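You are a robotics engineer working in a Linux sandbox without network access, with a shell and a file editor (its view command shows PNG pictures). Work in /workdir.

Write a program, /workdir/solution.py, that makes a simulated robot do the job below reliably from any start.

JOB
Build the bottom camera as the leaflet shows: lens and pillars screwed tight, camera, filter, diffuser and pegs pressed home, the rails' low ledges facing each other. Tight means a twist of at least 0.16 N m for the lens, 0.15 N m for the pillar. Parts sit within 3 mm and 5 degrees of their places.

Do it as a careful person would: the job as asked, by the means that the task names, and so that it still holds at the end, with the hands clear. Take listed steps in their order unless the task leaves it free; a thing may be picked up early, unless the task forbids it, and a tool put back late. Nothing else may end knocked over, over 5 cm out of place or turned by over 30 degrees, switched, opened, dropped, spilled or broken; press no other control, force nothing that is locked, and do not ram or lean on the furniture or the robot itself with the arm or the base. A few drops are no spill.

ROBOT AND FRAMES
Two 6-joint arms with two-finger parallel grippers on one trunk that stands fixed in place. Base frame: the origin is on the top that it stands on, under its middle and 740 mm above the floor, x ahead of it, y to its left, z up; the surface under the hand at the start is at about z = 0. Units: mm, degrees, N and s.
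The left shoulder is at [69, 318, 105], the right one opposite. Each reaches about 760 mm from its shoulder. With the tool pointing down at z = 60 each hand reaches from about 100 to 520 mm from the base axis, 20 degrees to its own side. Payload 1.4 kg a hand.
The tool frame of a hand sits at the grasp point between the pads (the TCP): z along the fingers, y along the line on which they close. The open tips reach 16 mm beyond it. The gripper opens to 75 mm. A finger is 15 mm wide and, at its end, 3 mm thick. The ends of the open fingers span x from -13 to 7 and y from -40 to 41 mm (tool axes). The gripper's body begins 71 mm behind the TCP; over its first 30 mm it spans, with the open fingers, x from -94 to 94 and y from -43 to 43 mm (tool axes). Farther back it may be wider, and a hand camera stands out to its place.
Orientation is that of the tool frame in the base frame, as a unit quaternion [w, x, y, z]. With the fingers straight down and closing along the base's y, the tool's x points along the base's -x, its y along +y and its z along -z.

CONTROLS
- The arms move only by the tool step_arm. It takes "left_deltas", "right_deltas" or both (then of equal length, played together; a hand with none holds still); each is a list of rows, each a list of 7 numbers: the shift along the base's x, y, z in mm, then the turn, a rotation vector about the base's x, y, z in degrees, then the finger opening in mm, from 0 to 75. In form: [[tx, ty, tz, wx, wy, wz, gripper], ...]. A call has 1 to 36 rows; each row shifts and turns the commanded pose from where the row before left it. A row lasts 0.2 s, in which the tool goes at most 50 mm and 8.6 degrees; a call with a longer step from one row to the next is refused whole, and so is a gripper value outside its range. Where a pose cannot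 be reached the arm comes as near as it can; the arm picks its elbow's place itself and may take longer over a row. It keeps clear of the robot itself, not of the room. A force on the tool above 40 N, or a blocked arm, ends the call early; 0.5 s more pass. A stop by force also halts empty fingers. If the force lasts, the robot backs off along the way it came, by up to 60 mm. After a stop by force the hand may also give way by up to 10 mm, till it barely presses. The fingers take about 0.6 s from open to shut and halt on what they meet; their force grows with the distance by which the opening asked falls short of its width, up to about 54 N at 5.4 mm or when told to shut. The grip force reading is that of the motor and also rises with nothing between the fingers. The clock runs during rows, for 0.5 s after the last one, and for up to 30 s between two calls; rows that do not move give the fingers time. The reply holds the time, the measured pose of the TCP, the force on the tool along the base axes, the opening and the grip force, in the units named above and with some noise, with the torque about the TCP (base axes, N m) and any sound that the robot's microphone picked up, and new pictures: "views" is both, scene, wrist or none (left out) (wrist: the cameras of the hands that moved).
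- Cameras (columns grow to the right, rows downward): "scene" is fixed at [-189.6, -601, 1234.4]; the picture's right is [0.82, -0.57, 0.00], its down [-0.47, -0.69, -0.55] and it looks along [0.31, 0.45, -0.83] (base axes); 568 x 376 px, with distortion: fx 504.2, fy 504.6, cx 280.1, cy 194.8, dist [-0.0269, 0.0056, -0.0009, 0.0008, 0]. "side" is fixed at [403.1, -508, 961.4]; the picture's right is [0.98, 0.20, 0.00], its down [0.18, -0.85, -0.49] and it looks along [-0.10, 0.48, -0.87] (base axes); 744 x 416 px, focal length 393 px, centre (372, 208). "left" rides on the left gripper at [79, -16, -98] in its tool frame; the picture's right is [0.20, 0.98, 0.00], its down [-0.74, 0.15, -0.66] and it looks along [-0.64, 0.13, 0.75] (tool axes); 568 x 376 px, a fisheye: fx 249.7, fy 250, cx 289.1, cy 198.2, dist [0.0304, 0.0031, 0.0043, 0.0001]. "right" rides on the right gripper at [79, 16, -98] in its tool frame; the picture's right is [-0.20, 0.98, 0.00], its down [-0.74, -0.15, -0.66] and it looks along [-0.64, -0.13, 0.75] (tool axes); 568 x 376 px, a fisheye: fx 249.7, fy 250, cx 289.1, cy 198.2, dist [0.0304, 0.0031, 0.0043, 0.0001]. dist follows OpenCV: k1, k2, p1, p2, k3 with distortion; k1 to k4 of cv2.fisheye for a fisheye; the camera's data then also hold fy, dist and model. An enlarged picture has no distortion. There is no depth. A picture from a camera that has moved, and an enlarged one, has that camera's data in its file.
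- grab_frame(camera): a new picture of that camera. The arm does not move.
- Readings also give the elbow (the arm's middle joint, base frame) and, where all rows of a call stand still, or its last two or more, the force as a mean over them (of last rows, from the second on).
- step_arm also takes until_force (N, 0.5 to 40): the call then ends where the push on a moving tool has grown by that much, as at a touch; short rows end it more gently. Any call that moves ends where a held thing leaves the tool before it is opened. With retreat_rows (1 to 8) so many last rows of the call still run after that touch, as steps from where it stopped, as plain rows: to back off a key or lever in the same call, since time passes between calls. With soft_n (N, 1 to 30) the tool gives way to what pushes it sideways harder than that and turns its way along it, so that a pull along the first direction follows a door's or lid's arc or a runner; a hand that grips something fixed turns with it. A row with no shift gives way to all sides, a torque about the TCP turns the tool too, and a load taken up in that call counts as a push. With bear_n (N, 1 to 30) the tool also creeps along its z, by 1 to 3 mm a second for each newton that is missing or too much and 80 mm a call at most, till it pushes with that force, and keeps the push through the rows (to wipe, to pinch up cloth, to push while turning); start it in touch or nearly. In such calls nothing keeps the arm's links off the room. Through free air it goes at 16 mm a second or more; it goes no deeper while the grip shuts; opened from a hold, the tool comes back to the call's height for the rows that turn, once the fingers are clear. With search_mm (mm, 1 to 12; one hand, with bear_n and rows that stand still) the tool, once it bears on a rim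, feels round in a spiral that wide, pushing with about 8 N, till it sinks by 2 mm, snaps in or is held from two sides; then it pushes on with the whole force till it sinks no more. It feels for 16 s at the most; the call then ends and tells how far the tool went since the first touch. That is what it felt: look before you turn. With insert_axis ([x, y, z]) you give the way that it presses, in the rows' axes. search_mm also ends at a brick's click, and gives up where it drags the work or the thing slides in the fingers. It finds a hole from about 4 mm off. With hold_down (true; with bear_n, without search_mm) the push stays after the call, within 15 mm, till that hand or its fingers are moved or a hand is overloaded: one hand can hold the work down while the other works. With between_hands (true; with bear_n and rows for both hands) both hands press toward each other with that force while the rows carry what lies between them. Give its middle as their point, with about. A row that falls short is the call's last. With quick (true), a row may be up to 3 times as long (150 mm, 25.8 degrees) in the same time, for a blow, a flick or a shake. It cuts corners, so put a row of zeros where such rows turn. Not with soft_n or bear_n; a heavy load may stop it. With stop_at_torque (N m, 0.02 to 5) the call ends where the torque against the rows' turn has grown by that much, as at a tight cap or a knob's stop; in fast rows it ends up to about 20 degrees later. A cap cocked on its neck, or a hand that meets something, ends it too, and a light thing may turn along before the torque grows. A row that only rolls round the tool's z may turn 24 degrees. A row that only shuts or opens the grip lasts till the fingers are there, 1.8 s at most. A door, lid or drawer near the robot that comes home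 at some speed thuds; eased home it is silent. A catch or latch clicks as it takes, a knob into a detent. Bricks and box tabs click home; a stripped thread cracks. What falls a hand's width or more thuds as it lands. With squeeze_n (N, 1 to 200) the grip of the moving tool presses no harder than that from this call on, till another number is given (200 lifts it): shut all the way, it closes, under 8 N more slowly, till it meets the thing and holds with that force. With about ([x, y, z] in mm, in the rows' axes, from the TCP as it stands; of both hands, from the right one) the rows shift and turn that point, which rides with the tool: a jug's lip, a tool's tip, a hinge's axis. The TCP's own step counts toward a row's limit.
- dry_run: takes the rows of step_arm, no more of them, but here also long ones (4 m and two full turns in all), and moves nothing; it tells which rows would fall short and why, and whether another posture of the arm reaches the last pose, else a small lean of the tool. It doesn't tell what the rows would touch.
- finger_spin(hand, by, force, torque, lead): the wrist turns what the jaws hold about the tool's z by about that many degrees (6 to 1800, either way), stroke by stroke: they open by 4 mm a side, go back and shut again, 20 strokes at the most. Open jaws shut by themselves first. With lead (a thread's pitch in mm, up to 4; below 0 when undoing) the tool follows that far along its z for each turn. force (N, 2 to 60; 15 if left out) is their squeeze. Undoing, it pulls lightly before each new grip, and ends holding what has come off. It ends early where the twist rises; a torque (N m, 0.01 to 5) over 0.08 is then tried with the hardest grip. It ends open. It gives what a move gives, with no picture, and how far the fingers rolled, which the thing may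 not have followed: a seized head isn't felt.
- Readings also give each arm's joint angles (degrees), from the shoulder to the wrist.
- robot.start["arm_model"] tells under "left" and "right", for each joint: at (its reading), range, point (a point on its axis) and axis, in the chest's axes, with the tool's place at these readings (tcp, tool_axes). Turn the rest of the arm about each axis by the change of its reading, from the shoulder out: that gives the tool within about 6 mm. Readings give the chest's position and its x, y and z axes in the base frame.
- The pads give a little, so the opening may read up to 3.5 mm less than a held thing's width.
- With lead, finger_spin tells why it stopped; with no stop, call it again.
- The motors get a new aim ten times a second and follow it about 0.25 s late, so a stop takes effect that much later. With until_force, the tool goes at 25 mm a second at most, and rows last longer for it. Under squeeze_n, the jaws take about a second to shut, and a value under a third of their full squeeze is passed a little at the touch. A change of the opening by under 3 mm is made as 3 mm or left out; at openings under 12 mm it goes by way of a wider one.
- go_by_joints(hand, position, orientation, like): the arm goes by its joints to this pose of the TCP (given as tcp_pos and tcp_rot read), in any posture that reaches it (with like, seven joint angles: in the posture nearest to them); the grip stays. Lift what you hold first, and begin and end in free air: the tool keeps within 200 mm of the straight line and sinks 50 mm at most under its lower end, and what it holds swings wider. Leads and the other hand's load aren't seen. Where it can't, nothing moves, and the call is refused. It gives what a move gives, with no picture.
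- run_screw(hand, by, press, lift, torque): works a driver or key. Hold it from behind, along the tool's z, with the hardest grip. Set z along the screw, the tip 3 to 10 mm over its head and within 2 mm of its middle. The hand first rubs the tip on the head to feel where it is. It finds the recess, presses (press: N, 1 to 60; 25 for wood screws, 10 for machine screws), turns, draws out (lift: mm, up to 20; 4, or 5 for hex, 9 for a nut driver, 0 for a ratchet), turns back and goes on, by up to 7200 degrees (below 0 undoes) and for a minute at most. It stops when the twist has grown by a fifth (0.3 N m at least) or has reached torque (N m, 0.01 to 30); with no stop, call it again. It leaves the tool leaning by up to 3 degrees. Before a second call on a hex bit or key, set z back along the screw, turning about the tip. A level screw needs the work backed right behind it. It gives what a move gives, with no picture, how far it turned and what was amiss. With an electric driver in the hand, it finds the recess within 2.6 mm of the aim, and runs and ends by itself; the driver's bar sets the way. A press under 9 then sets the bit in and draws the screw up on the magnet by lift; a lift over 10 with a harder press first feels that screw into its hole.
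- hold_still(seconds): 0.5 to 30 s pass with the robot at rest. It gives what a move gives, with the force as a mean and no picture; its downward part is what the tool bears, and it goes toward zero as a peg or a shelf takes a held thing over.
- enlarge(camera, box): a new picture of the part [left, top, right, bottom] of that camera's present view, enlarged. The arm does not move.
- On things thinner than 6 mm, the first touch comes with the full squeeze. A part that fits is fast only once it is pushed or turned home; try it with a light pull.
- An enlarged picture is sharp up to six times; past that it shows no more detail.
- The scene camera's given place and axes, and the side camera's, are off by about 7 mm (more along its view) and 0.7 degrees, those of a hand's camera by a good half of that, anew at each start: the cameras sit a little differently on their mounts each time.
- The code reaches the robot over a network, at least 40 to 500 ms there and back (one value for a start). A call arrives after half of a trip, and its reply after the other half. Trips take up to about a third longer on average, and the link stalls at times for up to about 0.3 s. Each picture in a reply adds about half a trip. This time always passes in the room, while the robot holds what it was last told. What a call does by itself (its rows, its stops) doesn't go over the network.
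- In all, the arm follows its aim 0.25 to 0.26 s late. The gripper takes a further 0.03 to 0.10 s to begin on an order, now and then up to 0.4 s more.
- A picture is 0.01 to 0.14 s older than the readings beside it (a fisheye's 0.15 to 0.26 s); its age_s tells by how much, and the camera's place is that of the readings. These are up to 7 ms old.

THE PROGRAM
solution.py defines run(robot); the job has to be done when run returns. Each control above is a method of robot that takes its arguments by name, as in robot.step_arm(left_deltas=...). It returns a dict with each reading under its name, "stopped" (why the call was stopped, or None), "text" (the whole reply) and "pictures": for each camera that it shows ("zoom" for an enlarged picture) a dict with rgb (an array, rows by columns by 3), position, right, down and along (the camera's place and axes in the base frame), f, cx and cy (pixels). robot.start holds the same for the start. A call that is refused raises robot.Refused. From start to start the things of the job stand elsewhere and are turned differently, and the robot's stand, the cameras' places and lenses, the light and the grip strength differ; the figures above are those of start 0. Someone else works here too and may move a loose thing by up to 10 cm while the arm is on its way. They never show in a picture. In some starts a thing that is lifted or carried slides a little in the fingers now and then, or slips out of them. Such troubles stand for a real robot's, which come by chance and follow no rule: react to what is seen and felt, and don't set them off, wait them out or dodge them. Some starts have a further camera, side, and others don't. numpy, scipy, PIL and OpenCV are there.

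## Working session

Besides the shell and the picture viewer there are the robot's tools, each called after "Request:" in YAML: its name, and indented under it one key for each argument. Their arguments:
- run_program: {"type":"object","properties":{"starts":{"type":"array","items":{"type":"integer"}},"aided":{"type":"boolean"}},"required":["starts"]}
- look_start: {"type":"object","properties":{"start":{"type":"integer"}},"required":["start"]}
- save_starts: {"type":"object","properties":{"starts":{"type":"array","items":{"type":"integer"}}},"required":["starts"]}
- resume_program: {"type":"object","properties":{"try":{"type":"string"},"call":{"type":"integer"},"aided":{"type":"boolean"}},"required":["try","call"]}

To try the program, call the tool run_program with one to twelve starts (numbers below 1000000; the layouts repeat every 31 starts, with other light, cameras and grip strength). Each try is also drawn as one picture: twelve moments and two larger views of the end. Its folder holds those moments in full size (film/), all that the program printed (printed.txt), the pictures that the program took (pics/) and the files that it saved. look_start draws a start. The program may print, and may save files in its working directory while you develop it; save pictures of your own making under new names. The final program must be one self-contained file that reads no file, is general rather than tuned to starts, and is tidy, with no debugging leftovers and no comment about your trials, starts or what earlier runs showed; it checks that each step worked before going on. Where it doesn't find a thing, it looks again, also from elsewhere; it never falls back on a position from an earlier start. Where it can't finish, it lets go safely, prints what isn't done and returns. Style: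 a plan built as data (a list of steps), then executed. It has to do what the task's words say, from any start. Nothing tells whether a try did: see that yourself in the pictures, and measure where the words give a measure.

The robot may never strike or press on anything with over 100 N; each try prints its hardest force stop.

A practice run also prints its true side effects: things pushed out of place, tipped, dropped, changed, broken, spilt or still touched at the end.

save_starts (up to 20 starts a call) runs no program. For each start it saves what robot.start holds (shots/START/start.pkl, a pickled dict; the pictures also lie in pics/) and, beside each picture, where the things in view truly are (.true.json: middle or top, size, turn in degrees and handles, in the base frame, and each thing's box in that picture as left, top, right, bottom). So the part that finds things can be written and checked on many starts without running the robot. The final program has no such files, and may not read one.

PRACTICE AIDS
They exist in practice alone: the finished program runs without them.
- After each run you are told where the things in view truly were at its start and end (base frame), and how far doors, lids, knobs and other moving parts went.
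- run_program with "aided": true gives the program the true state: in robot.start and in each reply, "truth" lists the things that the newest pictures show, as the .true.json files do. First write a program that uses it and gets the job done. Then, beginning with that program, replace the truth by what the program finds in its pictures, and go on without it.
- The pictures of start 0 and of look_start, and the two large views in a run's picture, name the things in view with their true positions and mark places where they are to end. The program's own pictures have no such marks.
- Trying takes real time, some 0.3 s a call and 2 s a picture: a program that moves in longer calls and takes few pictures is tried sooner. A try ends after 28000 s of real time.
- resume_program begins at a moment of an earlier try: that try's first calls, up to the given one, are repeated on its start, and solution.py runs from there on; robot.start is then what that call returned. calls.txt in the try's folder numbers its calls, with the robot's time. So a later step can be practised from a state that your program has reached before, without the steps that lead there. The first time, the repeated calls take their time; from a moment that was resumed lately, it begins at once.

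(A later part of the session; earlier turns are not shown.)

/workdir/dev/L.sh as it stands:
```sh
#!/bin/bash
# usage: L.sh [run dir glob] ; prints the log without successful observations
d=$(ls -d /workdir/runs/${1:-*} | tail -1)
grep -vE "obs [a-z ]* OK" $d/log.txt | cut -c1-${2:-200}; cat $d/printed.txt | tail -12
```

```bash
cd /workdir; cat dev/src/6_world* dev/src/70_route*
```

```text
# ---------------------------------------------------------------- the cell

MIRROR = {"left": np.ones(6), "right": np.array([-1, 1, 1, 1, -1, -1])}


class Bench:
    """The table, with a map of where its bare top has been seen, and the leaflet on it.

    Its frame lies at the middle of the back edge, with x pointing into the wall behind it."""

    HALF = np.array([405, 650])
    GRID = np.moveaxis(np.mgrid[-600:1100:5, -1100:1100:5, 0:1], 0, -1)[:, :, 0].astype(float)

    def __init__(self):
        self.pose, self.bare = pose(750 * EX), np.zeros(self.GRID.shape[:2], bool)
        self.leaflet = None

    def is_on(self, points, T=None):
        return (np.abs(apply(inv(self.pose if T is None else T), points)[..., :2] + self.HALF * (1, 0))
                < self.HALF + 25).all(-1)

    def is_bare(self, points):
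        cells = np.round((np.nan_to_num(points[..., :2]) - self.GRID[0, 0, :2]) / 5).astype(int)
        return self.bare[tuple(np.moveaxis(cells.clip(0, np.subtract(self.bare.shape, 1)), -1, 0))]

    def note(self, scan):
        near = norm(self.GRID - scan.camera[:3, 3], axis=-1) < 750
        self.bare |= (scan.sample(scan.mask(BARE), self.GRID) > 0.7) & near & self.is_on(self.GRID)

    def best_pose(self, low, high, score):
        """The flat pose with the highest score, from ranges of x, y and turn in the bench's frame."""
        tried = RANDOM.uniform(low, high, (10000, 3))
        for width in (20, 8, 3, 0):
            poses = self.pose @ pose(tried * (1, 1, 0), tried * EZ)
            best = np.argsort(-score(poses))[:10]
            tried = (tried[best] + width * RANDOM.normal(size=(100, 1, 3)) * (1, 1, 0.15)).reshape(-1, 3)
        return poses[best[0]]

    def find_top(self, scan):
        """Places the table round all that a picture of the whole scene shows of its colour."""
        top = 2 * scan.mask(BARE) - scan.open
        seen = RANDOM.choice(self.GRID[scan.sample(top, self.GRID) > 0.5], 100)
        corners = np.array(CORNERS + CORNERS[:1]) * self.HALF
        rim = np.vstack([np.linspace(a, b, 20)[1:-1] for a, b in zip(corners, corners[1:])])
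        inside, outside = (np.c_[rim * (1 + step / self.HALF) - self.HALF * (1, 0), 0 * rim[:, 0]] for step in (-20, 20))
        self.pose = self.best_pose((-550, -700, -70), (150, 700, 70), lambda poses: 3 * self.is_on(seen, poses).mean(1)
                                   + (scan.sample(top, apply(poses, inside)).clip(0)
                                      * scan.sample(-top, apply(poses, outside)).clip(0)).mean(1))

    def find_leaflet(self):
        """Places the leaflet's lower edge by the gap that it leaves in the map."""
        front = [(0, y, 0) for y in range(-200, 201, 16)]
        rim = np.array(front + [(x, y, 0) for x in range(8, 100, 10) for y in (-211, 211)])
        outward = np.array([-EX] * len(front) + [-EY, EY] * 10)
        self.leaflet = self.best_pose((-290, -400, -20), (-110, 400, 20), lambda poses: sum(
            np.sign(step) * self.is_bare(apply(poses, rim + step * outward)).sum(1) for step in (-15, -5, 5, 15)))

    def things(self):
        """The wall and the leaflet; until that is seen, every place where it may stand."""
        foot, half = (self.pose @ pose(-250 * EX), 400) if self.leaflet is None else (self.leaflet, 216)
        return [(self.pose, Shape().solid((0, -2000, -2000), (2000, 2000, 2000))),
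                (foot @ turned(EY, 28.5), Shape().solid((-8, -half, -80), (150, half, 315)))]


class Cell:
    """What is known of the arms and of the things round them, and how it is kept up to date."""

    def __init__(self, robot):
        self.robot, self.state, self.bench = robot, State(), Bench()
        self.arms = [Arm(robot, side, self.state) for side in ("left", "right")]
        self.parts = []
        self.wary = True        # whether things may lie about that are not known

    def add(self, kind, T, sigma, parent=None):
        self.parts.append(Part(self.state, kind, T, sigma, parent))
        return self.parts[-1]

    def things(self, without=()):
        """Poses and shapes of what stands on the bench, but for the parts named."""
        column = Shape().solid((-60, -60, 0), (60, 60, 150), True).solid((-40, -100, 0), (40, 100, 20))
        mast = Shape().solid((-55, -55, 0), (55, 55, 130), True).solid((-200, -40, 130), (35, 40, 900))
        return self.bench.things() + [(pose(), mast)] + [(arm.mount.value, column) for arm in self.arms] + [
            (part.pose, part.shape) for part in self.parts
            if part not in without and not isinstance(part.parent, Arm)]

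    def obstacles(self, arm, without=(), alone=False):
        """Everything that an arm must keep clear of; alone, as if the other arm made room."""
        posed = self.things(without)
        if self.wary:
            posed.append((pose(), Shape().solid((-2000, -2000, -2000), (2000, 2000, 80))))
        for other in self.arms:
            if other is not arm and not alone:
                hand = apply(other.pose, np.array([(0, 0, -20), (-44, 0, -75), (65, 0, -105), (-44, 0, -150)]))
                for centre in np.vstack([other.limbs(other.angles)[0], hand]):
                    posed.append((pose(centre), Shape().solid((-55,) * 3, (55,) * 3, True)))
        return Obstacles(posed, self.bench)

    def hidden(self, arm, points, without=None, margin=-0.3):
        """Which points, in the camera's frame, the fingers or the known things hide."""
        camera, eye = arm.camera_place.pose, arm.camera_place.value
        hidden = Fingers(float(arm.reading("grip_width"))).hides(eye[:3, 3], apply(eye, points), margin + 1)
        rays = unit(points)
        for part in self.parts:
            T, (middle, size) = inv(part.pose) @ camera, part.shape.bounds()
            behind = ~hidden & (norm(np.cross(rays, apply(inv(T), middle)), axis=1) < size + margin)
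            if part is not without and behind.any():
                hidden[behind] = part.shape.hides(T[:3, 3], apply(T, points[behind]), margin)
        return hidden

    def try_out(self, arm, view, kind, T, without=None):
        """Fits a thing that may lie at about T, learning nothing; gives quality, pose and fit."""
        with self.state.undone():
            part = Part(self.state, kind, T, loosely(kind))
            fit = self.observe(arm, view, part, lambda points: self.hidden(arm, points, without), 0)
            return fit.quality * min(1, fit.share + 0.4) if fit else 0, part.pose, fit

    def observe(self, arm, view, part, hidden=None, least_quality=0.38, play=()):
        """Fits a part in a picture and, if that is convincing, learns from it.

        Where the fit is doubtful, it tries whether the part has moved by about play."""
        expected, J, covariance = self.state.relative(arm.camera_place, part)
        centre = part.shape.bounds()[0]
        ray = inv(expected)[:3, 3] - centre
        noise = np.diag([0.12, 0.12, 0.12, 0.3, 0.3, 0.3]) ** 2
        noise[:3, :3] += np.outer(ray, ray) * 0.003 ** 2
        noise = adjoint(pose(centre)) @ noise @ adjoint(pose(centre)).T
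        hidden = hidden or (lambda points: self.hidden(arm, points, part))
        fit = view.fit(part.shape, expected, covariance + noise, hidden)
        for sigma in play:
            if fit and (fit.quality < 0.55 or fit.surprise > 15):
                moved = J[:, part.index] @ part.spread(sigma) @ J[:, part.index].T
                other = view.fit(part.shape, expected, covariance + noise + moved, hidden)
                if other and other.quality > max(0.45, fit.quality + 0.1 - 0.005 * fit.surprise):
                    part.loosen(sigma)
                    fit = other
        if fit is None or fit.quality < least_quality or fit.surprise > 40:
            return None
        self.state.update(J, fit.information, fit.pull, noise)
        return fit

    def observe_rest(self, arm, view, without):
        """Fits the few parts that show largest in a picture."""
        to_camera = inv(arm.camera_place.pose)
        rest = [part for part in self.parts
                if part not in (arm.held, *without) and view.shows(apply(to_camera, part.middle))]
        rest.sort(key=lambda part: norm(apply(to_camera, part.middle)) / part.shape.bounds()[1])
        for part in rest[:4]:
            self.observe(arm, view, part, least_quality=0.6)

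    def look(self, arm, part, support=None):
        """Takes a close picture of a part, and of its seat on a support; tells whether the part was there."""
        outline = part.outline()
        view = arm.picture(np.vstack([outline, outline - 20 * EZ]) if support else outline)
        fit = self.observe(arm, view, part, play=part.play())
        if support:
            self.observe(arm, view, support, least_quality=0.45)
        self.observe_rest(arm, view, (part, support))
        return fit is not None

    def calibrate_hand(self, arm):
        """Finds how the camera sits on the hand from the outline of its fingers."""
        for opening in (75, 40):
            shape = Fingers(arm.set_grip(opening))
            fingers = Part(self.state, Kind("fingers", shape), np.eye(4), np.zeros(6), arm)
            view = arm.picture(apply(arm.pose, np.array([(0, -55, -10), (0, 55, -10)])))
            self.observe(arm, view, fingers, lambda points: np.zeros(len(points), bool))

    # Paths

    def load(self, arm):
        """Balls, in the tool frame, that fill what the hand holds."""
        if arm.held:
            balls = arm.held.shape.balls()
            return np.c_[apply(arm.held.value, balls[:, :3]), balls[:, 3]]

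    def vantage(self, arm, target, distance, anew=False):
        """A posture from which the arm's camera sees a point well; anew, from another side."""
        count = 1500
        camera = turned(EZ, RANDOM.uniform(-180, 180, count)) @ turned(EX, RANDOM.uniform(125, 180, count)) \
            @ turned(EZ, RANDOM.uniform(-180, 180, count))
        camera = pose(target) @ camera @ pose(np.outer(RANDOM.uniform(0.85, 1.3, count), -distance * EZ)) \
            @ turned(EX, -20)
        postures = arm.solve(camera @ inv(arm.camera_place.value))
        good = (arm.linkage.slack(postures) > 5) & (np.abs(postures[:, 4]) < 60)
        postures, sights = postures[good], unit(camera[good, :3, 3] - target)
        if not len(postures):
            return None
        gaps = np.minimum(*arm.gaps(postures, self.obstacles(arm), 75, self.load(arm)))
        cost = norm(postures - arm.angles, axis=1) + 1e6 * (gaps < 25)
        if anew:
            cost += 600 * (sights @ unit(arm.camera_place.pose[:3, 3] - target) - 0.7).clip(0)
        return postures[cost.argmin()] if cost.min() < 1e6 else None

    def path(self, arm, goal):
        """Joint postures that lead an arm to a goal and keep clear of everything."""
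        obstacles, start = self.obstacles(arm), arm.angles.copy()
        opening, load = float(arm.reading("grip_width")), self.load(arm)
        ends = np.array([start, goal])
        end_gaps = np.minimum(*arm.gaps(ends, obstacles, opening, load))
        end_places, slack = arm.tool(ends)[:, :3, 3], min(0, arm.linkage.slack(ends).min() - 1)

        def free(a, b):
            way = np.linspace(a, b, int(np.abs(b - a) @ (1, 1, 0.8, 0.6, 0.6, 0.3) / 2.5) + 2)
            places = arm.tool(way)[:, :3, 3]
            from_ends = norm(places[:, None] - end_places, axis=2)
            needed = np.minimum(25, (end_gaps - 2 + 0.2 * from_ends).min(1))
            return arm.linkage.slack(way).min() > slack and (np.min(arm.gaps(way, obstacles, opening, load), 0) > needed).all()

        return connect(start, goal, free, arm.linkage)[1:]

    def travel(self, arm, goal):
        """Takes an arm to a joint posture."""
        if not np.isfinite(goal).all():
            raise Trouble("a place is out of reach")
        for tolerance in (2, 3, 5):
            arm.sag[:] = 0
            arm.follow(np.repeat(self.path(arm, goal), 2, axis=0), 35, rest=1)
            if np.abs(arm.angles - goal).max() < tolerance:
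                return
            self.robot.p('RENEW', arm.angles - goal)
            arm.renew_aim()
        raise Trouble("the arm doesn't get to where it is sent")

    def is_free(self, arm, posture):
        return np.min(arm.gaps(posture[None], self.obstacles(arm, alone=True), 75)) > 25

    def park(self, arm):
        postures = [MIRROR[arm.side] * (heading, 110, -100, 30, 0, 0) for heading in range(60, 141, 20)]
        posture = next((each for each in postures if self.is_free(arm, each)), postures[-1])
        if np.abs(arm.angles - posture).max() > 5:
            self.travel(arm, posture)
        arm.grasp = arm.held and arm.grasp

    def make_room(self, arm):
        self.park(self.arms[1 - self.arms.index(arm)])

    def visit(self, point, anew=False, distance=230):
        """Takes the nearer arm that can to a good view of a point, and returns it."""
        for arm in sorted(self.arms, key=lambda arm: norm(arm.linkage.foot - point)):
            self.make_room(arm)
            for farther in (1, 1.3, 1.6):
                posture = self.vantage(arm, point, farther * distance, anew)
                if posture is not None:
                    self.travel(arm, posture)
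                    return arm
        raise Trouble("a place is out of sight")


def connect(start, goal, free, linkage):
    """A short chain of postures from start to goal with free links; grows a tree from each end."""
    if free(start, goal):
        return [start, goal]
    trees = [[[start]], [[goal]]]
    for attempt in range(1500):
        grown, other = trees[attempt % 2], trees[1 - attempt % 2]
        root = grown[RANDOM.integers(len(grown))]
        if attempt % 3:
            posture = root[-1] + RANDOM.uniform(0.3, 2) * RANDOM.normal((0, 8, 3, 0, 0, 0), (8, 8, 10, 14, 10, 14))
        else:
            posture = start + RANDOM.random(6) * (goal - start)
            posture[1:4] = RANDOM.normal(*(((100, -100, 45), 20), ((130, -85, 15), 7))[attempt // 6 % 2])
            root = min(grown, key=lambda chain: norm(chain[-1] - posture))
        if linkage.slack(posture) < 3 or abs(posture[4]) > 70 or not free(root[-1], posture):
            continue
        grown.append(root + [posture])
        for chain in sorted(other, key=lambda chain: norm(chain[-1] - posture))[:2]:
            if free(posture, chain[-1]):
                way = (grown[-1] + chain[::-1])[::-1 if attempt % 2 else 1]
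                short = [way[0]]
                while len(way) > 1:
                    way = way[next(i for i in range(len(way) - 1, 0, -1) if i == 1 or free(way[0], way[i])):]
                    short.append(way[0])
                return short
    raise Trouble("no free path")


# ---------------------------------------------------------------- routes

LIFT = 25       # how high a part is raised before it is carried off
PLAY = 13       # how much wider than a part the fingers open


def clear_of(T, share=1):
    """Where an open hand waits before it takes a grasp T, or a share of the way there."""
    return raised(T @ pose(-28 * share * EZ), 17 * share)


def opening_for(grasp, turn):
    return grasp.width + PLAY + lean(turn)


def hold_costs(arm, kind, T, obstacles, skew=pose()):
    """How awkward it is to hold a part at T, for each grasp and turn; infinite if impossible."""
    tools = T @ kind.turns @ skew @ np.array([grasp.tool for grasp in kind.grasps])[:, None]
    angles = arm.solve(np.array([tools, clear_of(tools, 0.35), clear_of(tools), raised(tools, LIFT)]))
    slack = arm.linkage.slack(angles[[0, 3]]).min(0)
    costs = np.where(slack > 3, (15 - slack).clip(0) / 6 + (angles[0, ..., 4] / 45) ** 2, np.inf)
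    costs += np.array([[grasp.cost] for grasp in kind.grasps]) + 8 * np.abs(tools[..., 2, 1])
    costs += lean(skew) / 4 + (lean(skew) / 15) ** 3
    fit = np.isfinite(costs)
    if fit.any():
        gaps = arm.gaps(angles[:3, fit].reshape(-1, 6), obstacles, opening_for(kind.grasps[0], skew))
        near, far = np.reshape(gaps, (2, 3, -1)).min(1)
        room = np.minimum(near - 1, (far - 6) / 2)
        costs[fit] += np.where(room > 0, (5 - room).clip(0) / 3, np.inf)
    return costs


def easiest_turn(cell, arm, part, grasp, T, leeway=skews(0)):
    """Of the turns that leave a part at T looking the same, or nearly, the best one for a grasp."""
    obstacles, row = cell.obstacles(arm, [part], alone=True), part.kind.grasps.index(grasp)
    costs = np.concatenate([hold_costs(arm, part.kind, T, obstacles, skew)[row] for skew in leeway])
    if not np.isfinite(costs.min()):
        raise Trouble(f"the {part.kind.name} can't be held there")
    turns = np.vstack([part.kind.turns @ skew for skew in leeway])
    tools = T @ turns @ grasp.tool
    rolling = np.nan_to_num(np.abs(arm.solve(tools)[:, 5] - arm.angles[5]))
    sights = np.linspace(T[:3, 3] + 12 * EZ, (tools @ arm.camera_place.value)[:, :3, 3], 14, axis=1)[:, 1:-1]
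    return turns[np.argmin(costs + rolling / 200 + 1.5 * (obstacles.gaps(sights, np.zeros(12)) < 2))]


def stopovers(cell, part, obstacles, count, also=()):
    """Random poses in which a part can rest on the free table."""
    rests, balls = [*part.kind.rests[part.kind is PLATE:], *also], part.shape.balls()
    places = pose(RANDOM.uniform((60, -520, 0), (500, 520, 0), (2000, 3))) \
        @ turned(EZ, RANDOM.uniform(0, 360, 2000)) @ np.array(rests)[RANDOM.integers(len(rests), size=2000)]
    free = obstacles.gaps(apply(places, balls[:, :3]), balls[:, 3], floor=-99) > 22
    around = balls[RANDOM.integers(len(balls), size=100), :3] + RANDOM.uniform(-35, 35, (100, 3))
    free &= cell.bench.is_bare(apply(places, around)).mean(1) > 0.97
    return list(places[free][:count])


def route(cell, part, goal, leeway=skews(0)):
    """The cheapest legs (arm, grasp, pose) that bring a part to its goal."""
    obstacles = {arm: cell.obstacles(arm, [part], alone=True) for arm in cell.arms}
    holds = list(itertools.product(cell.arms, part.kind.grasps))

    def costs_at(T, skews=skews(0)):
        return np.concatenate([np.min([hold_costs(arm, part.kind, T, obstacles[arm], skew) for skew in skews], (0, 2))
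                               for arm in cell.arms])

    places, table = [], np.zeros((0, len(holds)))
    if isinstance(part.parent, Arm):
        first = np.array([0 if arm.held is part and arm.grasp is grasp else np.inf for arm, grasp in holds])
    else:
        first = costs_at(part.pose, part.kind.skews)
    last = 2 * costs_at(goal, leeway) + [0 if grasp.mounts else np.inf for _, grasp in holds]
    for count, good_enough in ((0, 7), (40, 14), (80, 20), (160, np.inf)):
        more = stopovers(cell, part, obstacles[cell.arms[0]], count)
        places, table = places + more, np.vstack([table, *map(costs_at, more)])
        reached, legs = first.copy(), [[] for _ in holds]
        for _ in range(2 if places else 0):
            arrivals = reached + table
            departures = arrivals.min(1)[:, None] + table + 5
            before = list(legs)
            for hold in np.flatnonzero(departures.min(0) < reached):
                place = departures[:, hold].argmin()
                came_by = arrivals[place].argmin()
                reached[hold], legs[hold] = departures[place, hold], before[came_by] + [(*holds[came_by], places[place])]
        best = (reached + last).argmin()
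        if (reached + last)[best] < good_enough:
            route.cost = (reached + last)[best]
            return legs[best] + [(*holds[best], goal)]
    raise Trouble(f"no way to bring the {part.kind.name} to its place")
```

```bash
cd /workdir; cat dev/src/75_find* dev/src/8_hand*
```

```text
# ---------------------------------------------------------------- finding things

@dataclass(eq=False)
class Sighting:
    kind: Kind
    pose: np.ndarray
    merit: float    # from 0 to 1: how well both colour and edges agree

    @property
    def middle(self):
        return apply(self.pose, self.kind.shape.centroid())


class Scan:
    """A whole picture, of a hand's camera or the scene's, in which things are sought by colour and edges.

    A pixel's tints are its brightness, red less green and blue less green, as logarithms, and
    taken against those of the table, which cancels the light and the camera's colour cast."""

    def __init__(self, cell, arm=None, sought=None):
        self.cell, self.arm, self.sought = cell, arm, sought
        self.view = arm.picture() if arm else View(cell.robot.start["pictures"]["scene"])
        self.camera = arm.camera_place.pose if arm else self.view.read_pose
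        grid = np.moveaxis(np.mgrid[:self.view.size[1]:4, :self.view.size[0]:4][::-1], 0, -1)
        self.rays = self.view.rays(grid.reshape(-1, 2))
        self.shown = self.rays[:, 2] > 0.5
        if arm:
            self.shown &= ~cell.hidden(arm, apply(inv(self.camera), self.level(0)[0]), sought, 3)
        logs = np.log(cv2.GaussianBlur(self.view.rgb.astype(np.float32), (0, 0), 0.8) + 15)
        tints = logs @ np.float32([(1 / 3, 1, 0), (1 / 3, -1, -1), (1 / 3, 0, 1)])
        sample = tints[::4, ::4].reshape(-1, 3)[self.level(0)[1]]
        if len(sample) < 50:
            raise Trouble("the table is out of sight")
        sample = sample[np.abs(sample[:, 0] - np.median(sample[:, 0])) < 0.4]
        greenest = sample[sample[:, 1:].sum(1) <= np.percentile(sample[:, 1:].sum(1), 30)]
        self.tints = tints - np.median(greenest, axis=0)
        self.open = cv2.resize(np.float32(self.shown.reshape(grid.shape[:2])), tuple(self.view.size))

    def level(self, height):
        """Where every fourth pixel's ray meets a level, and which of these are near and in plain view."""
        depth = (self.camera[2, 3] - height) / np.maximum(-self.rays @ self.camera[2, :3], 0.05)
        points = apply(self.camera, self.rays * depth[:, None])
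        near = depth < 680 if self.arm else norm(points - 250 * EX, axis=1) < 400
        return points, self.shown & near & self.cell.bench.is_on(points)

    def mask(self, colour):
        mask = np.float32(cv2.inRange(self.tints, *map(np.float32, colour)) > 0)
        return cv2.GaussianBlur(mask, (0, 0), 1.2) * self.open

    def sample(self, maps, points):
        uv = self.view.pixels(apply(inv(self.camera), points)).clip(-9, 9999)
        return cv2.remap(maps, uv.astype(np.float32), None, cv2.INTER_LINEAR)

    def patches(self, kind, rest):
        """Poses at rest in which a kind's colour fills its shape, with bare table round it."""
        middle, size = apply(rest, kind.shape.centroid()), kind.shape.bounds()[1]
        body = apply(rest, kind.shape.scatter()) - middle
        extent = np.ptp(body, axis=0)
        around = body * (1 + (32, 32, 0) / extent)
        around = around[~kind.shape.hides(apply(inv(rest), 1e5 * EZ), apply(inv(rest), around + middle), 3)][:64]
        inside = body[:64] if kind.marks is None else kind.marks - middle
        maps = np.dstack([self.mask(kind.colour), self.mask(BARE), self.open])
        points, good = self.level(middle[2] + inside[:, 2].mean())
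        good &= maps[::4, ::4, 0].ravel() > 0.4

        def poses(places):
            return pose(places * (1, 1, 0) + middle * EZ, places * EZ)

        def scores(places):
            within, beside = (self.sample(maps, apply(poses(places), each)).mean(1) for each in (inside, around))
            within, beside = (each / each[:, 2:].clip(0.7) for each in (within, beside))
            return within[:, 0] * beside[:, 1] - beside[:, 0] / 2

        if not good.any():
            return []
        yaws = RANDOM.uniform(-180, 180, 1200)
        offsets = apply(turned(EZ, yaws), RANDOM.choice(inside, (1200, 1)))[:, 0]
        places = np.c_[(RANDOM.choice(points[good], 1200) - offsets)[:, :2], yaws]
        for width in (1, 0.6, 0.3, 0.15, 0):
            values, peaks = scores(places), []
            while len(peaks) < 5 and values.max() > 0.16 - 0.1 * width:
                peaks.append((values.max(), places[values.argmax()]))
                apart = apply(inv(poses(peaks[-1][1])), places)
                values[(np.abs(apart) < 0.8 * extent + 8)[:, :2].all(1)] = 0
            if not peaks:
                return []
            places = np.array([place for _, place in peaks])
            jitter = RANDOM.normal(size=(90, 1, 3)) * width * (3 + size / 20, 3 + size / 20, 3 + 300 / size)
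            places = np.vstack([places, *(places + jitter)])
        return [(value, poses(place) @ pose(-middle) @ rest) for value, place in peaks if value > 0.4 * peaks[0][0]]

    def find(self, kind, rests):
        sightings = []
        for value, T in (patch for rest in rests for patch in self.patches(kind, rest)):
            quality, T, _ = max((self.cell.try_out(self.arm, self.view, kind, each, self.sought)
                                 for each in kind.either_way(T)), key=lambda tried: tried[0])
            if quality > 0.3:
                sightings.append(Sighting(kind, T, quality * np.sqrt(value)))
        return sightings


def overviews(cell, side, sought=None):
    """Scans of the whole bench from high above it, with the wrists tipped to one side."""
    for arm in cell.arms:
        for heading in range(120, -31, -30):
            posture = MIRROR[arm.side] * (heading, 105, -82, 0, -42 * side, -90 * side)
            if cell.is_free(arm, posture):
                with suppress(Trouble):
                    cell.make_room(arm)
                    cell.travel(arm, posture)
                    yield Scan(cell, arm, sought)


def depth_in_others(cell, kind, T, sought):
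    """How deep a thing at T would lie within the known things."""
    balls = kind.shape.balls()
    return -Obstacles(cell.things([sought]), cell.bench).gaps(apply(T, balls[:, :3])[None], balls[:, 3], floor=-99)[0]


def likeliest(cell, sightings, sought=None):
    """One sighting for each place, the best supported first, but none inside a known thing."""
    def near(one):
        return [other for other in sightings if other.kind is one.kind and norm(other.middle - one.middle) < 20]

    sightings = sorted(sightings, key=lambda one: -one.merit - 0.1 * sum(other.merit for other in near(one)))
    while sightings:
        best = sightings[0]
        same = near(best)
        sightings = [other for other in sightings if other not in same]
        if depth_in_others(cell, best.kind, best.pose, sought) < 16:
            yield best


def end_evidence(view, kind, fit, flip, hidden):
    """How much a picture speaks for a fit and against the same turned end for end."""
    evidence = fit.evidence(view.fit(kind.shape, fit.pose @ flip, np.eye(6), hidden) or fit)
    if kind.knurl:
        evidence += 8 * (view.stripes(fit.pose, *kind.knurl) - view.stripes(fit.pose @ flip, *kind.knurl))
    return evidence


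def confirm(cell, sighting, part=None):
    """Looks at a sighting from close by; if it is real, the part (or a new one) is put there."""
    kind, ways = sighting.kind, sighting.kind.either_way(sighting.pose)
    best, evidence, flip = 0, 0, inv(ways[0]) @ ways[-1]
    for attempt in range(4):
        arm = cell.visit(sighting.middle, anew=attempt > 0)
        view = arm.picture(apply(sighting.pose, kind.shape.corners() * 1.2))
        cell.observe_rest(arm, view, [part])
        qualities, poses, fits = zip(*(cell.try_out(arm, view, kind, T, part) for T in ways))
        way = int(np.argmax(qualities))
        if qualities[way] > max(0.45, best - 0.1):
            ways = kind.either_way(poses[way])[::-1 if way else 1]
            evidence += (-1) ** way * end_evidence(view, kind, fits[way], flip,
                                                   lambda points: cell.hidden(arm, points, part))
        best = max(best, *qualities)
        cell.robot.p('   CONFIRM', kind.name, sighting.middle, round(sighting.merit, 2), np.array(qualities), round(evidence, 1))
        if best < 0.35 + 0.07 * attempt or depth_in_others(cell, kind, ways[0], part) > 12 - 0.5 * attempt:
            return None
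        if best > 0.6 - 0.02 * attempt and (len(ways) == 1 or abs(evidence) > 9):
            break
    part = part or cell.add(kind, pose(), np.zeros(6))
    part.reset(ways[0 if evidence > 0 else -1], loosely(kind))
    cell.observe(arm, view, part)
    return part


def calibrate_on_base(cell):
    """Finds the base and, by looking at it from several sides, the errors of both arms."""
    for side in (1, -1):
        sightings = []
        for scan in overviews(cell, side):
            sightings += scan.find(BASE, BASE.rests)
            if any(sighting.merit > 0.6 for sighting in sightings):
                break
        for sighting in likeliest(cell, sightings):
            base = cell.add(BASE, sighting.pose, resting(25, 10))
            arm = cell.visit(base.middle, distance=280)
            if cell.observe(arm, arm.picture(base.outline()), base, least_quality=0.5):
                break
            cell.parts.remove(base)
        if cell.parts:
            break
    else:
        raise Trouble("the base can't be found")
    for arm in sorted(cell.arms, key=lambda each: each is not arm):
        cell.make_room(arm)
        for distance in (300, 280, 230, 230, 230):
            posture = cell.vantage(arm, base.middle, distance, anew=True)
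            if posture is not None:
                cell.travel(arm, posture)
                cell.look(arm, base)


def survey(cell, stock):
    """Finds the base, the leaflet and as many things of each kind as stock tells."""
    cell.bench.find_top(Scan(cell))
    for arm in cell.arms:
        arm.renew_aim()
        cell.calibrate_hand(arm)
        arm.follow([np.array([arm.angles[0], 105, -82, 0, 0, 0])])
    calibrate_on_base(cell)
    missing = dict(stock)
    for side in (1, -1, 1):
        sightings = []
        for scan in overviews(cell, side):
            cell.bench.note(scan)
            sightings += [sighting for kind in missing for sighting in scan.find(kind, kind.rests[:1])]
        cell.bench.find_leaflet()
        for kind in missing:
            for sighting in itertools.islice(likeliest(cell, [s for s in sightings if s.kind is kind]), 8):
                part = confirm(cell, sighting)
                for place in PEG_PLACES if part and kind is HOLDER else ():
                    cell.add(PEG, place, (1, 1, 1, 1, 1, 0), part)
                missing[kind] -= part is not None
                if not missing[kind]:
                    break
        missing = {kind: count for kind, count in missing.items() if count}
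        if not missing:
            cell.wary = False
            return
    raise Trouble("not found: " + ", ".join(kind.name for kind in missing))


def locate(cell, part):
    """Makes sure of where a part is, and seeks it if it is gone."""
    def found_in(scans):
        sightings = [sighting for scan in scans for sighting in scan.find(part.kind, part.kind.rests)]
        return any(confirm(cell, sighting, part) for sighting in itertools.islice(likeliest(cell, sightings, part), 3))

    def seen_from(anew, distance):
        arm = cell.visit(part.middle, anew, distance)
        return cell.look(arm, part) or found_in([Scan(cell, arm, part)])

    cell.wary = True
    found = seen_from(False, 230) or seen_from(True, 300) or seen_from(True, 300) \
        or found_in(overviews(cell, 1, part)) or found_in(overviews(cell, -1, part))
    cell.wary = False
    if not found:
        raise Trouble(f"the {part.kind.name} can't be found")


# ---------------------------------------------------------------- handling

def see(cell, arm, part, support=None):
    """Looks at a part, which has to show, and at its seat on a support, which may be hidden."""
    if arm.held and arm.reading("grip_width") < arm.grasp.width - 6:
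        raise Trouble(f"the {arm.held.kind.name} has slipped out of the hand")
    if not part.parent and lean(part.pose) > 45:
        part.loosen(resting(0.8, 0.8))
    if not (cell.look(arm, part, support) or cell.look(arm, part, support)):
        raise Trouble(f"the {part.kind.name} is not where it was")


def home_in(cell, arm, target, point, watched, tolerance, rise=8, tries=8):
    """Comes down and looks until a point of the tool is at the pose that target() gives."""
    for attempt in range(tries + 1):
        miss = norm(difference(arm.pose @ pose(point), target() @ pose(point)) * (1, 1, 0.5, 0.3, 0.3, 0.2))
        cell.robot.p('      miss', difference(arm.pose @ pose(point), target() @ pose(point)), 'sag', arm.sag)
        if miss < tolerance * (1 + 0.08 * attempt):
            return
        if attempt < tries:
            arm.come_down(target(), point, rise)
            see(cell, arm, *watched)
    if miss > tolerance + 4:
        raise Trouble("the hand doesn't get to where it is sent")


def approach(cell, arm, part, grasp, turn):
    """Brings the open hand round a part."""
    arm.grasp, tool = grasp, turn @ grasp.tool
    cell.make_room(arm)
    arm.set_grip(opening_for(grasp, turn))
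    cell.travel(arm, arm.linkage.within(arm.solve(clear_of(part.pose @ tool))))
    see(cell, arm, part)
    home_in(cell, arm, lambda: clear_of(part.pose @ tool, 0.7), 8 * EZ, [part], 3, rise=4, tries=3)
    home_in(cell, arm, lambda: raised(part.pose @ tool, 0.5), 8 * EZ, [part], 1.5, rise=6, tries=4)


def shut(arm, part, grasp, squeeze=Arm.FULL_SQUEEZE):
    if not -5 < arm.set_grip(0, squeeze) - grasp.width < 5:
        raise Trouble(f"the {part.kind.name} is not between the fingers")


def pick(cell, arm, part, grasp):
    turn = easiest_turn(cell, arm, part, grasp, part.pose, part.kind.skews)
    approach(cell, arm, part, grasp, turn)
    shut(arm, part, grasp)
    offset = twist(inv(arm.pose) @ part.pose @ turn @ grasp.tool) * (1, 0, 1, 0, 1, 0)
    part.reset(motion(offset) @ inv(grasp.tool), (1, 0.5, 1, 0.7, 1, 1), arm)
    arm.held = part
    arm.glide(raised(arm.pose, LIFT))
    see(cell, arm, part)


def draw_back(arm):
    """Opens the hand and takes it off what it held, as far as it reaches."""
    arm.set_grip(arm.grasp.width + PLAY)
    arm.sag[:] = 0
    way = arm.solve(np.array([clear_of(arm.pose, share) for share in np.linspace(0, 1, 6)]))
    arm.follow([arm.angles, *way[arm.linkage.slack(way) > -1]], 12)


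def set_down(cell, arm, T):
    """Rests the held part on the table."""
    part = arm.held
    T = T @ easiest_turn(cell, arm, part, arm.grasp, T)

    def target(height):
        return raised(T, height) @ inv(part.value)

    cell.travel(arm, arm.solve(target(LIFT)))
    see(cell, arm, part)
    home_in(cell, arm, lambda: target(6), part.value[:3, 3], [part], 2, tries=3)
    arm.glide(target(-1), 4, push=part.kind.weight + 2)
    T[:2, 3] = part.pose[:2, 3]
    arm.held = None
    part.reset(T, resting(1.5, 2))
    draw_back(arm)
    see(cell, arm, part)


def fetch(cell, part, goal, leeway):
    """Gets a part into a hand that can mount it at goal, and returns that arm."""
    legs = route(cell, part, goal, leeway)
    cell.robot.p('ROUTE', part.kind.name, [(a.side, part.kind.grasps.index(g), twist(T).round()) for a, g, T in legs], round(route.cost, 1))
    for arm, grasp, T in legs:
        if arm.held is not part:
            pick(cell, arm, part, grasp)
        if T is goal:
            return arm
        set_down(cell, arm, T)
```

```bash
cd /workdir; cat dev/src/90_mount*
```

```text
# ---------------------------------------------------------------- mounting

@dataclass(eq=False)
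class Step:
    """One part's place in the assembly, and how it is fixed there."""
    kind: Kind
    on: Kind            # what carries it
    place: np.ndarray   # its final pose on that
    free: float         # from this height above its place on, it touches nothing
    seat: float = 0     # at this height it rests before it is fixed
    fix: object = None
    thread: float = 0   # degrees from the start of its thread to the end
    squeezes: tuple = ()    # grips to run it down, and to tighten it: one that slips past tight
    leeway: tuple = skews(0)    # how far from straight it may be put on

    def misfit(self, part, support):
        """How far a part is from its place: to the side, above it, and by the turn."""
        T = inv(support.pose @ self.place @ part.kind.turns) @ part.pose
        T = T[T[:, 0, 0].argmax()]
        return norm(T[:2, 3]), T[2, 3], lean(T) if part.kind.symmetry == ROUND else norm(twist(T)[3:])

    def is_seated(self, part, support, skew=0):
        aside, above, angle = self.misfit(part, support)
        return aside < 4 and -3 < above < self.seat + 2.5 and angle < 4 + skew


# Where a part is tried, in the tool's x and y, if it doesn't go into its seat.
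ASIDES = 2.5 * np.array([(0, 0), (0, 0), (1, 0), (-1, 0), (0, 1), (0, -1), *CORNERS, (2, 0), (-2, 0)])
STROKE_STEP = 7.5
STROKE_TURNS = turned(EZ, -np.arange(0, 720, STROKE_STEP))
LOOSE, TIGHT = 0.13, 0.29   # twists read at the wrist, whose own friction adds about 0.08 N m


def see_assembly(cell, arm, part):
    """Looks at a mounted part, or else at what is under it; seeks the base if none of them shows."""
    while not cell.look(arm, part):
        if not part.parent:
            locate(cell, part)
            raise Trouble("the base was not where it had been")
        part = part.parent


def lower_in(cell, arm, step, support):
    """Lowers the held part into its seat; where it doesn't sink, tries a little to the side."""
    part = arm.held
    turn = easiest_turn(cell, arm, part, arm.grasp, support.pose @ step.place, step.leeway)
    place = step.place @ turn

    def target(height, aside=(0, 0)):
        T = raised(support.pose @ place, height) @ inv(part.value)
        return pose(aside[0] * np.cross(EZ, T[:3, 1]) + aside[1] * T[:3, 1]) @ T

    cell.travel(arm, arm.solve(target(step.free + 18)))
    see_assembly(cell, arm, support)
    see(cell, arm, part, support)
    for aside in ASIDES:
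        home_in(cell, arm, lambda: target(step.free + 6, aside), part.value[:3, 3], [part, support], 0.8)
        cell.robot.rel(part, support.pose @ place, 'hover')
        arm.glide(target(step.seat, aside), 3, rest=0)
        arm.glide(target(step.seat, aside), 3, push=part.kind.weight + 3)
        part.loosen((0.7, 0.2, 0.7, 0.5, 1, 0.5))
        see(cell, arm, part, support)
        cell.robot.rel(part, support.pose @ place, 'down')
        if step.is_seated(part, support, lean(turn)):
            arm.held, spin = None, np.degrees(np.arctan2(turn[1, 0], turn[0, 0]))
            part.reset(step.place @ pose(step.seat * EZ, spin * EZ), (0.4, 0.4, 0.5, 0.4, 0.4, 0.5), support)
            return
        arm.glide(raised(arm.pose, 6), 4)
    raise Trouble(f"the {part.kind.name} doesn't go into its seat")


def ease_open(arm):
    """Lets go of a fixed part without ever pulling at it; a light pull undoes a press fit."""
    arm.follow([arm.angles], 8, rest=0, push=3)
    arm.set_grip(arm.grasp.width + PLAY)


def bear_down(arm):
    """Pushes ever harder until a snap is heard, and tells whether it was."""
    arm.heard.clear()
    posture = arm.angles.copy()
    for force in (10, 16, 22, 27, 31, 34):
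        arm.follow([posture], 5, push=force)
        arm.robot.p('   PUSH', force, arm.reading('force'), arm.pose[:3, 3], arm.heard)
        if "snap" in arm.heard:
            break
    return arm.heard[-1:] == ["snap"]


def press_top(cell, arm, part):
    """Presses on a part with the fingertips; the open hand is round the part before and after."""
    height, opening = part.kind.top
    around = inv(part.pose) @ arm.pose
    tips = around.copy()
    tips[:3, 3] = height * EZ - tips[:3, :3] @ (1, 0, 14)
    arm.glide(raised(part.pose @ pose((0, 0, tips[2, 3] - around[2, 3])) @ around, 10), 8)
    arm.set_grip(opening)
    see(cell, arm, part)
    home_in(cell, arm, lambda: raised(part.pose @ tips, 7), 14 * EZ, [part], 1.2, rise=6, tries=4)
    arm.glide(part.pose @ tips, 3)
    snapped = bear_down(arm)
    arm.glide(raised(arm.pose, 8), 6)
    arm.set_grip(arm.grasp.width + PLAY)
    return snapped


def press(cell, arm, part, step):
    snapped = bear_down(arm)
    ease_open(arm)
    if not (snapped and arm.heard[-1] == "snap" or press_top(cell, arm, part)):
        raise Trouble(f"the {part.kind.name} doesn't snap home")
    part.nudge(np.r_[-step.seat * EZ, 0, 0, 0])


def arcs(cell, arm, part, grasp):
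    """The unbroken runs of clockwise turns through which a hand can keep a grasp on a part."""
    angles = arm.solve(part.pose @ STROKE_TURNS @ grasp.tool)
    good = arm.linkage.slack(angles) > 5
    if good.any():
        gaps = arm.gaps(angles[good], cell.obstacles(arm, [part], alone=True), grasp.width + PLAY)
        good[good] = np.minimum(*gaps) > 3
    return [list(run) for free, run in itertools.groupby(range(len(good)), good.__getitem__) if free]


def sweep(arm, part, start, end, **options):
    """Takes the hand round a part's axis, from one of the STROKE_TURNS to another."""
    turns = STROKE_TURNS[np.linspace(start, end, abs(end - start) + 1).round().astype(int)]
    arm.follow(arm.solve(part.pose @ turns @ arm.grasp.tool), 45, **options)


def screw(cell, arm, part, step):
    """Turns a part home, stroke by stroke, with a grip that slips once it is tight."""
    ease_open(arm)
    choices = [(hand, grasp, arc) for hand in cell.arms for grasp in part.kind.grasps if grasp.mounts
               for arc in arcs(cell, hand, part, grasp) if len(arc) > 2]
    if not choices:
        raise Trouble(f"the {part.kind.name} can't be turned")
    hand, grasp, arc = max(choices, key=lambda choice: (len(choice[2]) - 1) * (
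        1 - 0.2 * choice[1].cost + 0.15 * (choice[0] is arm) + 0.1 * (choice[1] is arm.grasp)))
    first, middle, (light, firm), to_go = arc[0], arc[len(arc) // 2], step.squeezes, step.thread
    if hand is arm and grasp is arm.grasp:
        at = arc[norm(arm.solve(part.pose @ STROKE_TURNS[arc] @ grasp.tool) - arm.angles, axis=1).argmin()]
    else:
        draw_back(arm)
        hand.heard, arm, at = arm.heard, hand, middle
        approach(cell, arm, part, grasp, STROKE_TURNS[at])
    felt = 0
    while to_go > -700:
        testing = to_go <= 0 or felt > TIGHT
        if testing and arm.heard[-1:] == ["pop"]:
            sweep(arm, part, at, middle)
            at = middle
            if not press_top(cell, arm, part):
                raise Trouble(f"what carries the {part.kind.name} has come loose")
            arm.glide(part.pose @ STROKE_TURNS[at] @ grasp.tool, 6)
        start = max(first, middle - 4) if testing else first
        sweep(arm, part, at, start, rest=1)
        see(cell, arm, part, part.parent)
        home_in(cell, arm, lambda: part.pose @ STROKE_TURNS[start] @ grasp.tool, 8 * EZ,
                [part, part.parent], 1.5, rise=5, tries=3)
        cell.robot.p('   ', to_go, cell.robot.tr(part), cell.robot.tr(part.parent))
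        at = min(arc[-1], start + (8 if testing else max(int(to_go / STROKE_STEP) + 2, 8)))
        shut(arm, part, grasp, firm if testing else light)
        sweep(arm, part, start, at, rest=3, push=8 if testing else 4, gently=True)
        felt = arm.reading("wrist_torque")[2]
        arm.robot.p('   STROKE', at - start, felt, arm.reading('force'), arm.heard[-2:])
        ease_open(arm)
        to_go -= (at - start) * STROKE_STEP
        if (testing or to_go <= 0) and felt > TIGHT and arm.heard[-1:] != ["pop"]:
            part.value[2, 3] = step.place[2, 3]
            return arm
        if testing and felt > LOOSE:
            firm = min(1.2 * firm, 55)
        part.value[2, 3] = step.place[2, 3] + step.seat * max(0, to_go / step.thread)
        part.loosen((0, 0, 0.5, 0, 0, 0))
    raise Trouble(f"the {part.kind.name} doesn't get tight")


def mount(cell, step, part, support):
    """Brings a part to its seat, or takes hold of it there, fixes it, and looks at the result."""
    if part.parent is support and step.is_seated(part, support):
        if not step.fix:
            return
        arm, grasp, _ = route(cell, part, part.pose)[-1]
        approach(cell, arm, part, grasp, easiest_turn(cell, arm, part, grasp, part.pose))
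        shut(arm, part, grasp)
    else:
        arm = fetch(cell, part, support.pose @ step.place, step.leeway)
        lower_in(cell, arm, step, support)
    if step.fix:
        arm = step.fix(cell, arm, part, step) or arm
    draw_back(arm)
    part.loosen((1, 1, 1.5, 1, 1, 1))
    see(cell, arm, part, support)
    cell.robot.rel(part, support.pose @ step.place, 'END')
    aside, above, angle = step.misfit(part, support)
    if np.hypot(aside, above) > 3 or angle > 4:
        raise Trouble(f"the {part.kind.name} doesn't sit in its place")


def recover(cell):
    """Brings the hands into free air after a trouble; a hand keeps what it still holds."""
    for arm in cell.arms:
        if arm.grasp:
            arm.grasp.cost += 0.7
        if arm.held and arm.set_grip(0) < arm.grasp.width - 6:
            part, arm.held = arm.held, None
            part.reset(pose(part.middle * (1, 1, 0)) @ part.kind.rests[-1], resting(1, 1))
        if arm.grasp and arm.pose[2, 3] < 200:
            if arm.held:
                arm.glide(raised(arm.pose, 15))
            else:
                ease_open(arm)
                draw_back(arm)
        arm.grasp = arm.held and arm.grasp
        arm.renew_aim()


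def carry_out(cell, step, mounted):
    """Does one step with a part that is not yet mounted, and tries again after a trouble."""
    support = next(part for part in cell.parts if part.kind is step.on)
    part = min((part for part in cell.parts if part.kind is step.kind and part not in mounted),
               key=lambda part: min(hold_costs(arm, part.kind, part.pose, cell.obstacles(arm, [part], alone=True)).min()
                                    for arm in cell.arms))
    for attempt in range(ATTEMPTS):
        try:
            if attempt:
                recover(cell)
                if not isinstance(part.parent, Arm):
                    locate(cell, part)
            mount(cell, step, part, support)
            return part
        except (Trouble, cell.robot.Refused) as trouble:
            print(f"{step.kind.name}: {trouble}")
            cell.robot.p('TROUBLE', trouble)
    raise Trouble(f"giving up on the {step.kind.name}")


def let_go(cell):
    """Sets down what a hand still holds, and takes both hands clear of the work."""
    for arm in cell.arms:
        places = stopovers(cell, arm.held, cell.obstacles(arm), 60, also=[pose()]) if arm.held else []
        for T in places:
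            with suppress(Trouble):
                if arm.held:
                    set_down(cell, arm, T)
        cell.park(arm)


# ---------------------------------------------------------------- the job

ATTEMPTS = 8
STOCK = {PLATE: 1, HOLDER: 1, LIGHT: 1, DIFFUSER: 1, RAIL: 2, CAMERA: 1, FILTER: 1, LENS: 1, PILLAR: 4}
PLAN = [
    Step(CAMERA, BASE, pose((0, 0, 14)), 9.5, 1.2, press),
    Step(LENS, CAMERA, pose((0, 0, 41)), 4, 3.3, screw, 1440, (9, 25)),
    Step(FILTER, LENS, pose((0, 0, 40)), 8, 1.2, press),
    *(Step(PILLAR, BASE, pose((72 * a, 54 * b, 14)), 12, 5, screw, 1440, (32, 32)) for a, b in CORNERS),
    Step(PLATE, BASE, pose((0, 0, 94)), 13),
    Step(LIGHT, PLATE, pose((0, 0, 6)), 10),
    Step(DIFFUSER, LIGHT, pose((0, 0, 22)), 6, 1.2, press),
    *(Step(PEG, PLATE, pose((64 * a, 28 * b, -2)), 8, 4.5, press) for a, b in CORNERS),
    *(Step(RAIL, PLATE, turned(EZ, side) @ pose((0, 28, 56)), 9, leeway=RAIL.skews) for side in (0, 180)),
]


def run(robot):
    cell, mounted = Cell(robot), []
    try:
        survey(cell, STOCK)
        for step in PLAN:
            mounted.append(carry_out(cell, step, mounted))
    except (Trouble, robot.Refused) as trouble:
        print(f"Stopped: {trouble}. Not mounted:", ", ".join(step.kind.name for step in PLAN[len(mounted):]))
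        with suppress(Trouble, robot.Refused):
            recover(cell)
    with suppress(Trouble, robot.Refused):
        let_go(cell)
```

```bash
cd /workdir; for s in 6 ; do dev/L.sh 035_start$s 220; done; cat runs/035_start6/log.txt | cut -c1-200 | head -40; ls runs/035_start6 runs/035_start6/ov runs/035_start6/pics | head -80
```

```text
[40 84]      obs base BAD q0.43 v0.9 s3 [ -6.24 -39.47  -4.97   0.5   -0.09   1.7 ] 0.67s
[42 86]      obs base BAD q0.35 v1.0 s1 [ 0.1  12.2   0.64  2.4  -0.34 -1.04] 0.65s
[44 89]      obs base BAD q0.42 v0.9 s3 [-15.11  56.15   2.46   2.56   1.81   4.65] 0.67s
[72 143]      obs base BAD q0.43 v1.0 s1 [  9.75  16.79 -11.1    1.66  -0.05   0.02] 0.66s
[72 143] BENCH [ 749.36 -274.09    0.      0.      0.      0.31] leaflet False
[72 143] STOCK 
[75 153] FINISHED cpu 32
Stopped: the base can't be found. Not mounted: camera, lens, filter, pillar, pillar, pillar, pillar, plate, ring light, diffuser, peg, peg, peg, peg, rail, rail
[3 4]      obs fingers OK  q0.98 v0.9 s0 [ 0.43 -1.52 -1.2   0.04  0.14  0.21] 0.16s
[5 6]      obs fingers OK  q1.00 v1.0 s1 [-0.09 -0.02  0.27 -0.01  0.02  0.15] 0.04s
[9 11]      obs fingers OK  q1.00 v0.9 s1 [-3.74  0.02 -0.33 -0.16 -0.14 -0.22] 0.14s
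[11 13]      obs fingers OK  q1.00 v1.0 s1 [-0.09  0.05  0.3  -0.06 -0.06 -0.14] 0.03s
[15 26]      obs base OK  q0.17 v0.6 s6 [ 10.3  -27.76   2.19  -1.89   2.27   8.42] 0.65s
[17 29]      obs base OK  q0.24 v0.7 s23 [-11.69  86.75 -60.46  10.34   5.02  26.04] 0.56s
[19 32]      obs base OK  q0.27 v0.5 s12 [ 16.72  99.15 -66.74   8.56  -4.45 -13.53] 0.57s
[19 32]      obs base OK  q0.16 v0.5 s14 [ -51.19 -145.11   -3.82  -10.16    3.14   -4.  ] 0.25s
[19 32]      obs base OK  q0.28 v0.4 s3 [-28.3  -45.18  32.23  -6.02   1.75   4.3 ] 0.26s
[19 32]      obs base OK  q0.12 v0.8 s4 [47.24 49.38 -1.42  6.26 -5.27  0.15] 0.27s
[21 37]      obs base OK  q0.16 v0.8 s8 [ 73.69  54.37 -38.54   3.74  -8.67  -6.63] 0.54s
[21 37]      obs base OK  q0.21 v0.7 s5 [ 51.82  48.29 -47.95   5.94  -5.37   4.26] 0.26s
[21 37]      obs base OK  q0.20 v0.9 s21 [-56.95  29.76  -1.86   2.13   6.85  25.58] 0.26s
[21 37]      obs base OK  q0.19 v1.0 s2 [31.36 25.39 30.83  2.89 -4.69 -6.85] 0.25s
[21 37]      obs base OK  q0.30 v0.7 s2 [-34.97  -6.25 -17.37  -0.67   2.53   0.65] 0.25s
[23 42]      obs base OK  q0.39 v0.5 s1 [ 2.35 -3.16 17.95 -1.98  1.77 -0.2 ] 0.54s
[25 45]      obs base OK  q0.29 v1.0 s4 [-19.09  -9.44   0.77  -2.42   6.02   4.55] 0.55s
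[25 45]      obs base OK  q0.18 v0.6 s2 [-1.36 30.31  6.77  3.43 -0.47  3.65] 0.23s
[25 45]      obs base OK  q0.19 v0.9 s13 [-58.67   0.19  14.59   0.75   7.17 -21.71] 0.24s
[28 57]      obs base OK  q0.35 v0.6 s3 [-3.92 44.73 18.3   2.97 -1.44  3.38] 0.53s
[28 57]      obs base OK  q0.15 v0.7 s2 [-1.76 11.16  3.68  2.07  1.11 -7.53] 0.27s
[28 57]      obs base OK  q0.28 v1.0 s21 [  20.58   76.96 -154.19   11.6     4.98   13.94] 0.27s
[30 61]      obs base OK  q0.37 v1.0 s7 [  6.89  33.7  -14.92   6.91   3.38  -1.47] 0.53s
[30 61]      obs base OK  q0.20 v0.8 s11 [  8.58 -39.6  -29.66  -6.68   3.47 -20.73] 0.26s
[30 61]      obs base OK  q0.56 v0.2 s16 [ 57.26 155.96 -21.91  12.11  -3.72   7.35] 0.25s
[30 61]      obs base OK  q0.22 v0.7 s1 [ 2.55 -0.42  9.61 -1.81 -1.16 -3.94] 0.26s
[32 65]      obs base OK  q0.40 v1.0 s1 [ 8.89 18.8   7.32  2.78 -0.44  6.14] 0.56s
[32 65]      obs base OK  q0.28 v1.0 s19 [ 50.19 133.07 -58.22  10.15   1.26  14.3 ] 0.28s
[32 65]      obs base OK  q0.25 v1.0 s8 [59.38  8.61 -2.    1.1  -5.29  3.72] 0.27s
[32 65]      obs base OK  q0.47 v0.4 s1 [ 11.15 -13.56   9.49  -3.28  -3.19   2.32] 0.24s
[32 65]      obs base OK  q0.41 v1.0 s11 [-19.12 -58.57 -59.24  -2.61   6.15  -0.38] 0.26s
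[34 70]      obs base OK  q0.34 v0.7 s11 [-14.61 -18.9  -35.25  -1.39   6.49  15.43] 0.57s
[36 74]      obs base OK  q0.60 v0.5 s14 [ -8.72 -39.87 -18.56  -5.25  -0.93  21.74] 0.57s
[36 74]      obs base OK  q0.16 v0.7 s5 [ 64.05 -34.45 -41.91  -3.38  -6.84  -2.41] 0.27s
[36 74]      obs base OK  q0.17 v0.4 s5 [-82.72   3.33  23.04   1.21   8.99  -4.74] 0.26s
[36 74]      obs base OK  q0.27 v1.0 s1 [-17.41  -6.37 -35.96   0.91   4.79  -2.09] 0.27s
[36 74]      obs base OK  q0.29 v0.8 s3 [-38.42   9.65  14.5    0.26   5.55  -7.66] 0.29s
[38 78]      obs base OK  q0.18 v0.6 s8 [-38.8  -19.92  19.38  -2.07   3.94 -19.95] 0.66s
[38 78]      obs base OK  q0.30 v0.6 s6 [-53.44  11.84  34.43   3.19   2.57 -10.21] 0.28s
[38 78]      obs base OK  q0.20 v0.8 s9 [ 21.03 -23.37  17.88  -0.02   0.46 -14.36] 0.27s
runs/035_start6:
calls.txt
film
film.png
log.txt
ov
pics
printed.txt
solution.py
texts.txt

runs/035_start6/ov:
0003.jpg
0005.jpg
0009.jpg
0011.jpg
0015.jpg
0017.jpg
0019.jpg
0021.jpg
0023.jpg
0025.jpg
0028.jpg
0030.jpg
0032.jpg
0034.jpg
0036.jpg
0038.jpg
0040.jpg
0042.jpg
0044.jpg
0055.jpg
0057.jpg
0060.jpg
0066.jpg
0068.jpg
0070.jpg
0072.jpg

runs/035_start6/pics:
000_left.json
000_left.png
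000_right.json
000_right.png
000_scene.json
000_scene.png
000_side.json
000_side.png
003_zoom.json
003_zoom.png
006_zoom.json
006_zoom.png
011_zoom.json
011_zoom.png
013_zoom.json
013_zoom.png
019_left.json
019_left.png
021_left.json
021_left.png
024_left.json
024_left.png
026_left.json
026_left.png
029_left.json
029_left.png
031_left.json
031_left.png
036_right.json
036_right.png
038_right.json
038_right.png
041_right.json
041_right.png
043_right.json
043_right.png
046_right.json
046_right.png
048_right.json
048_right.png
```

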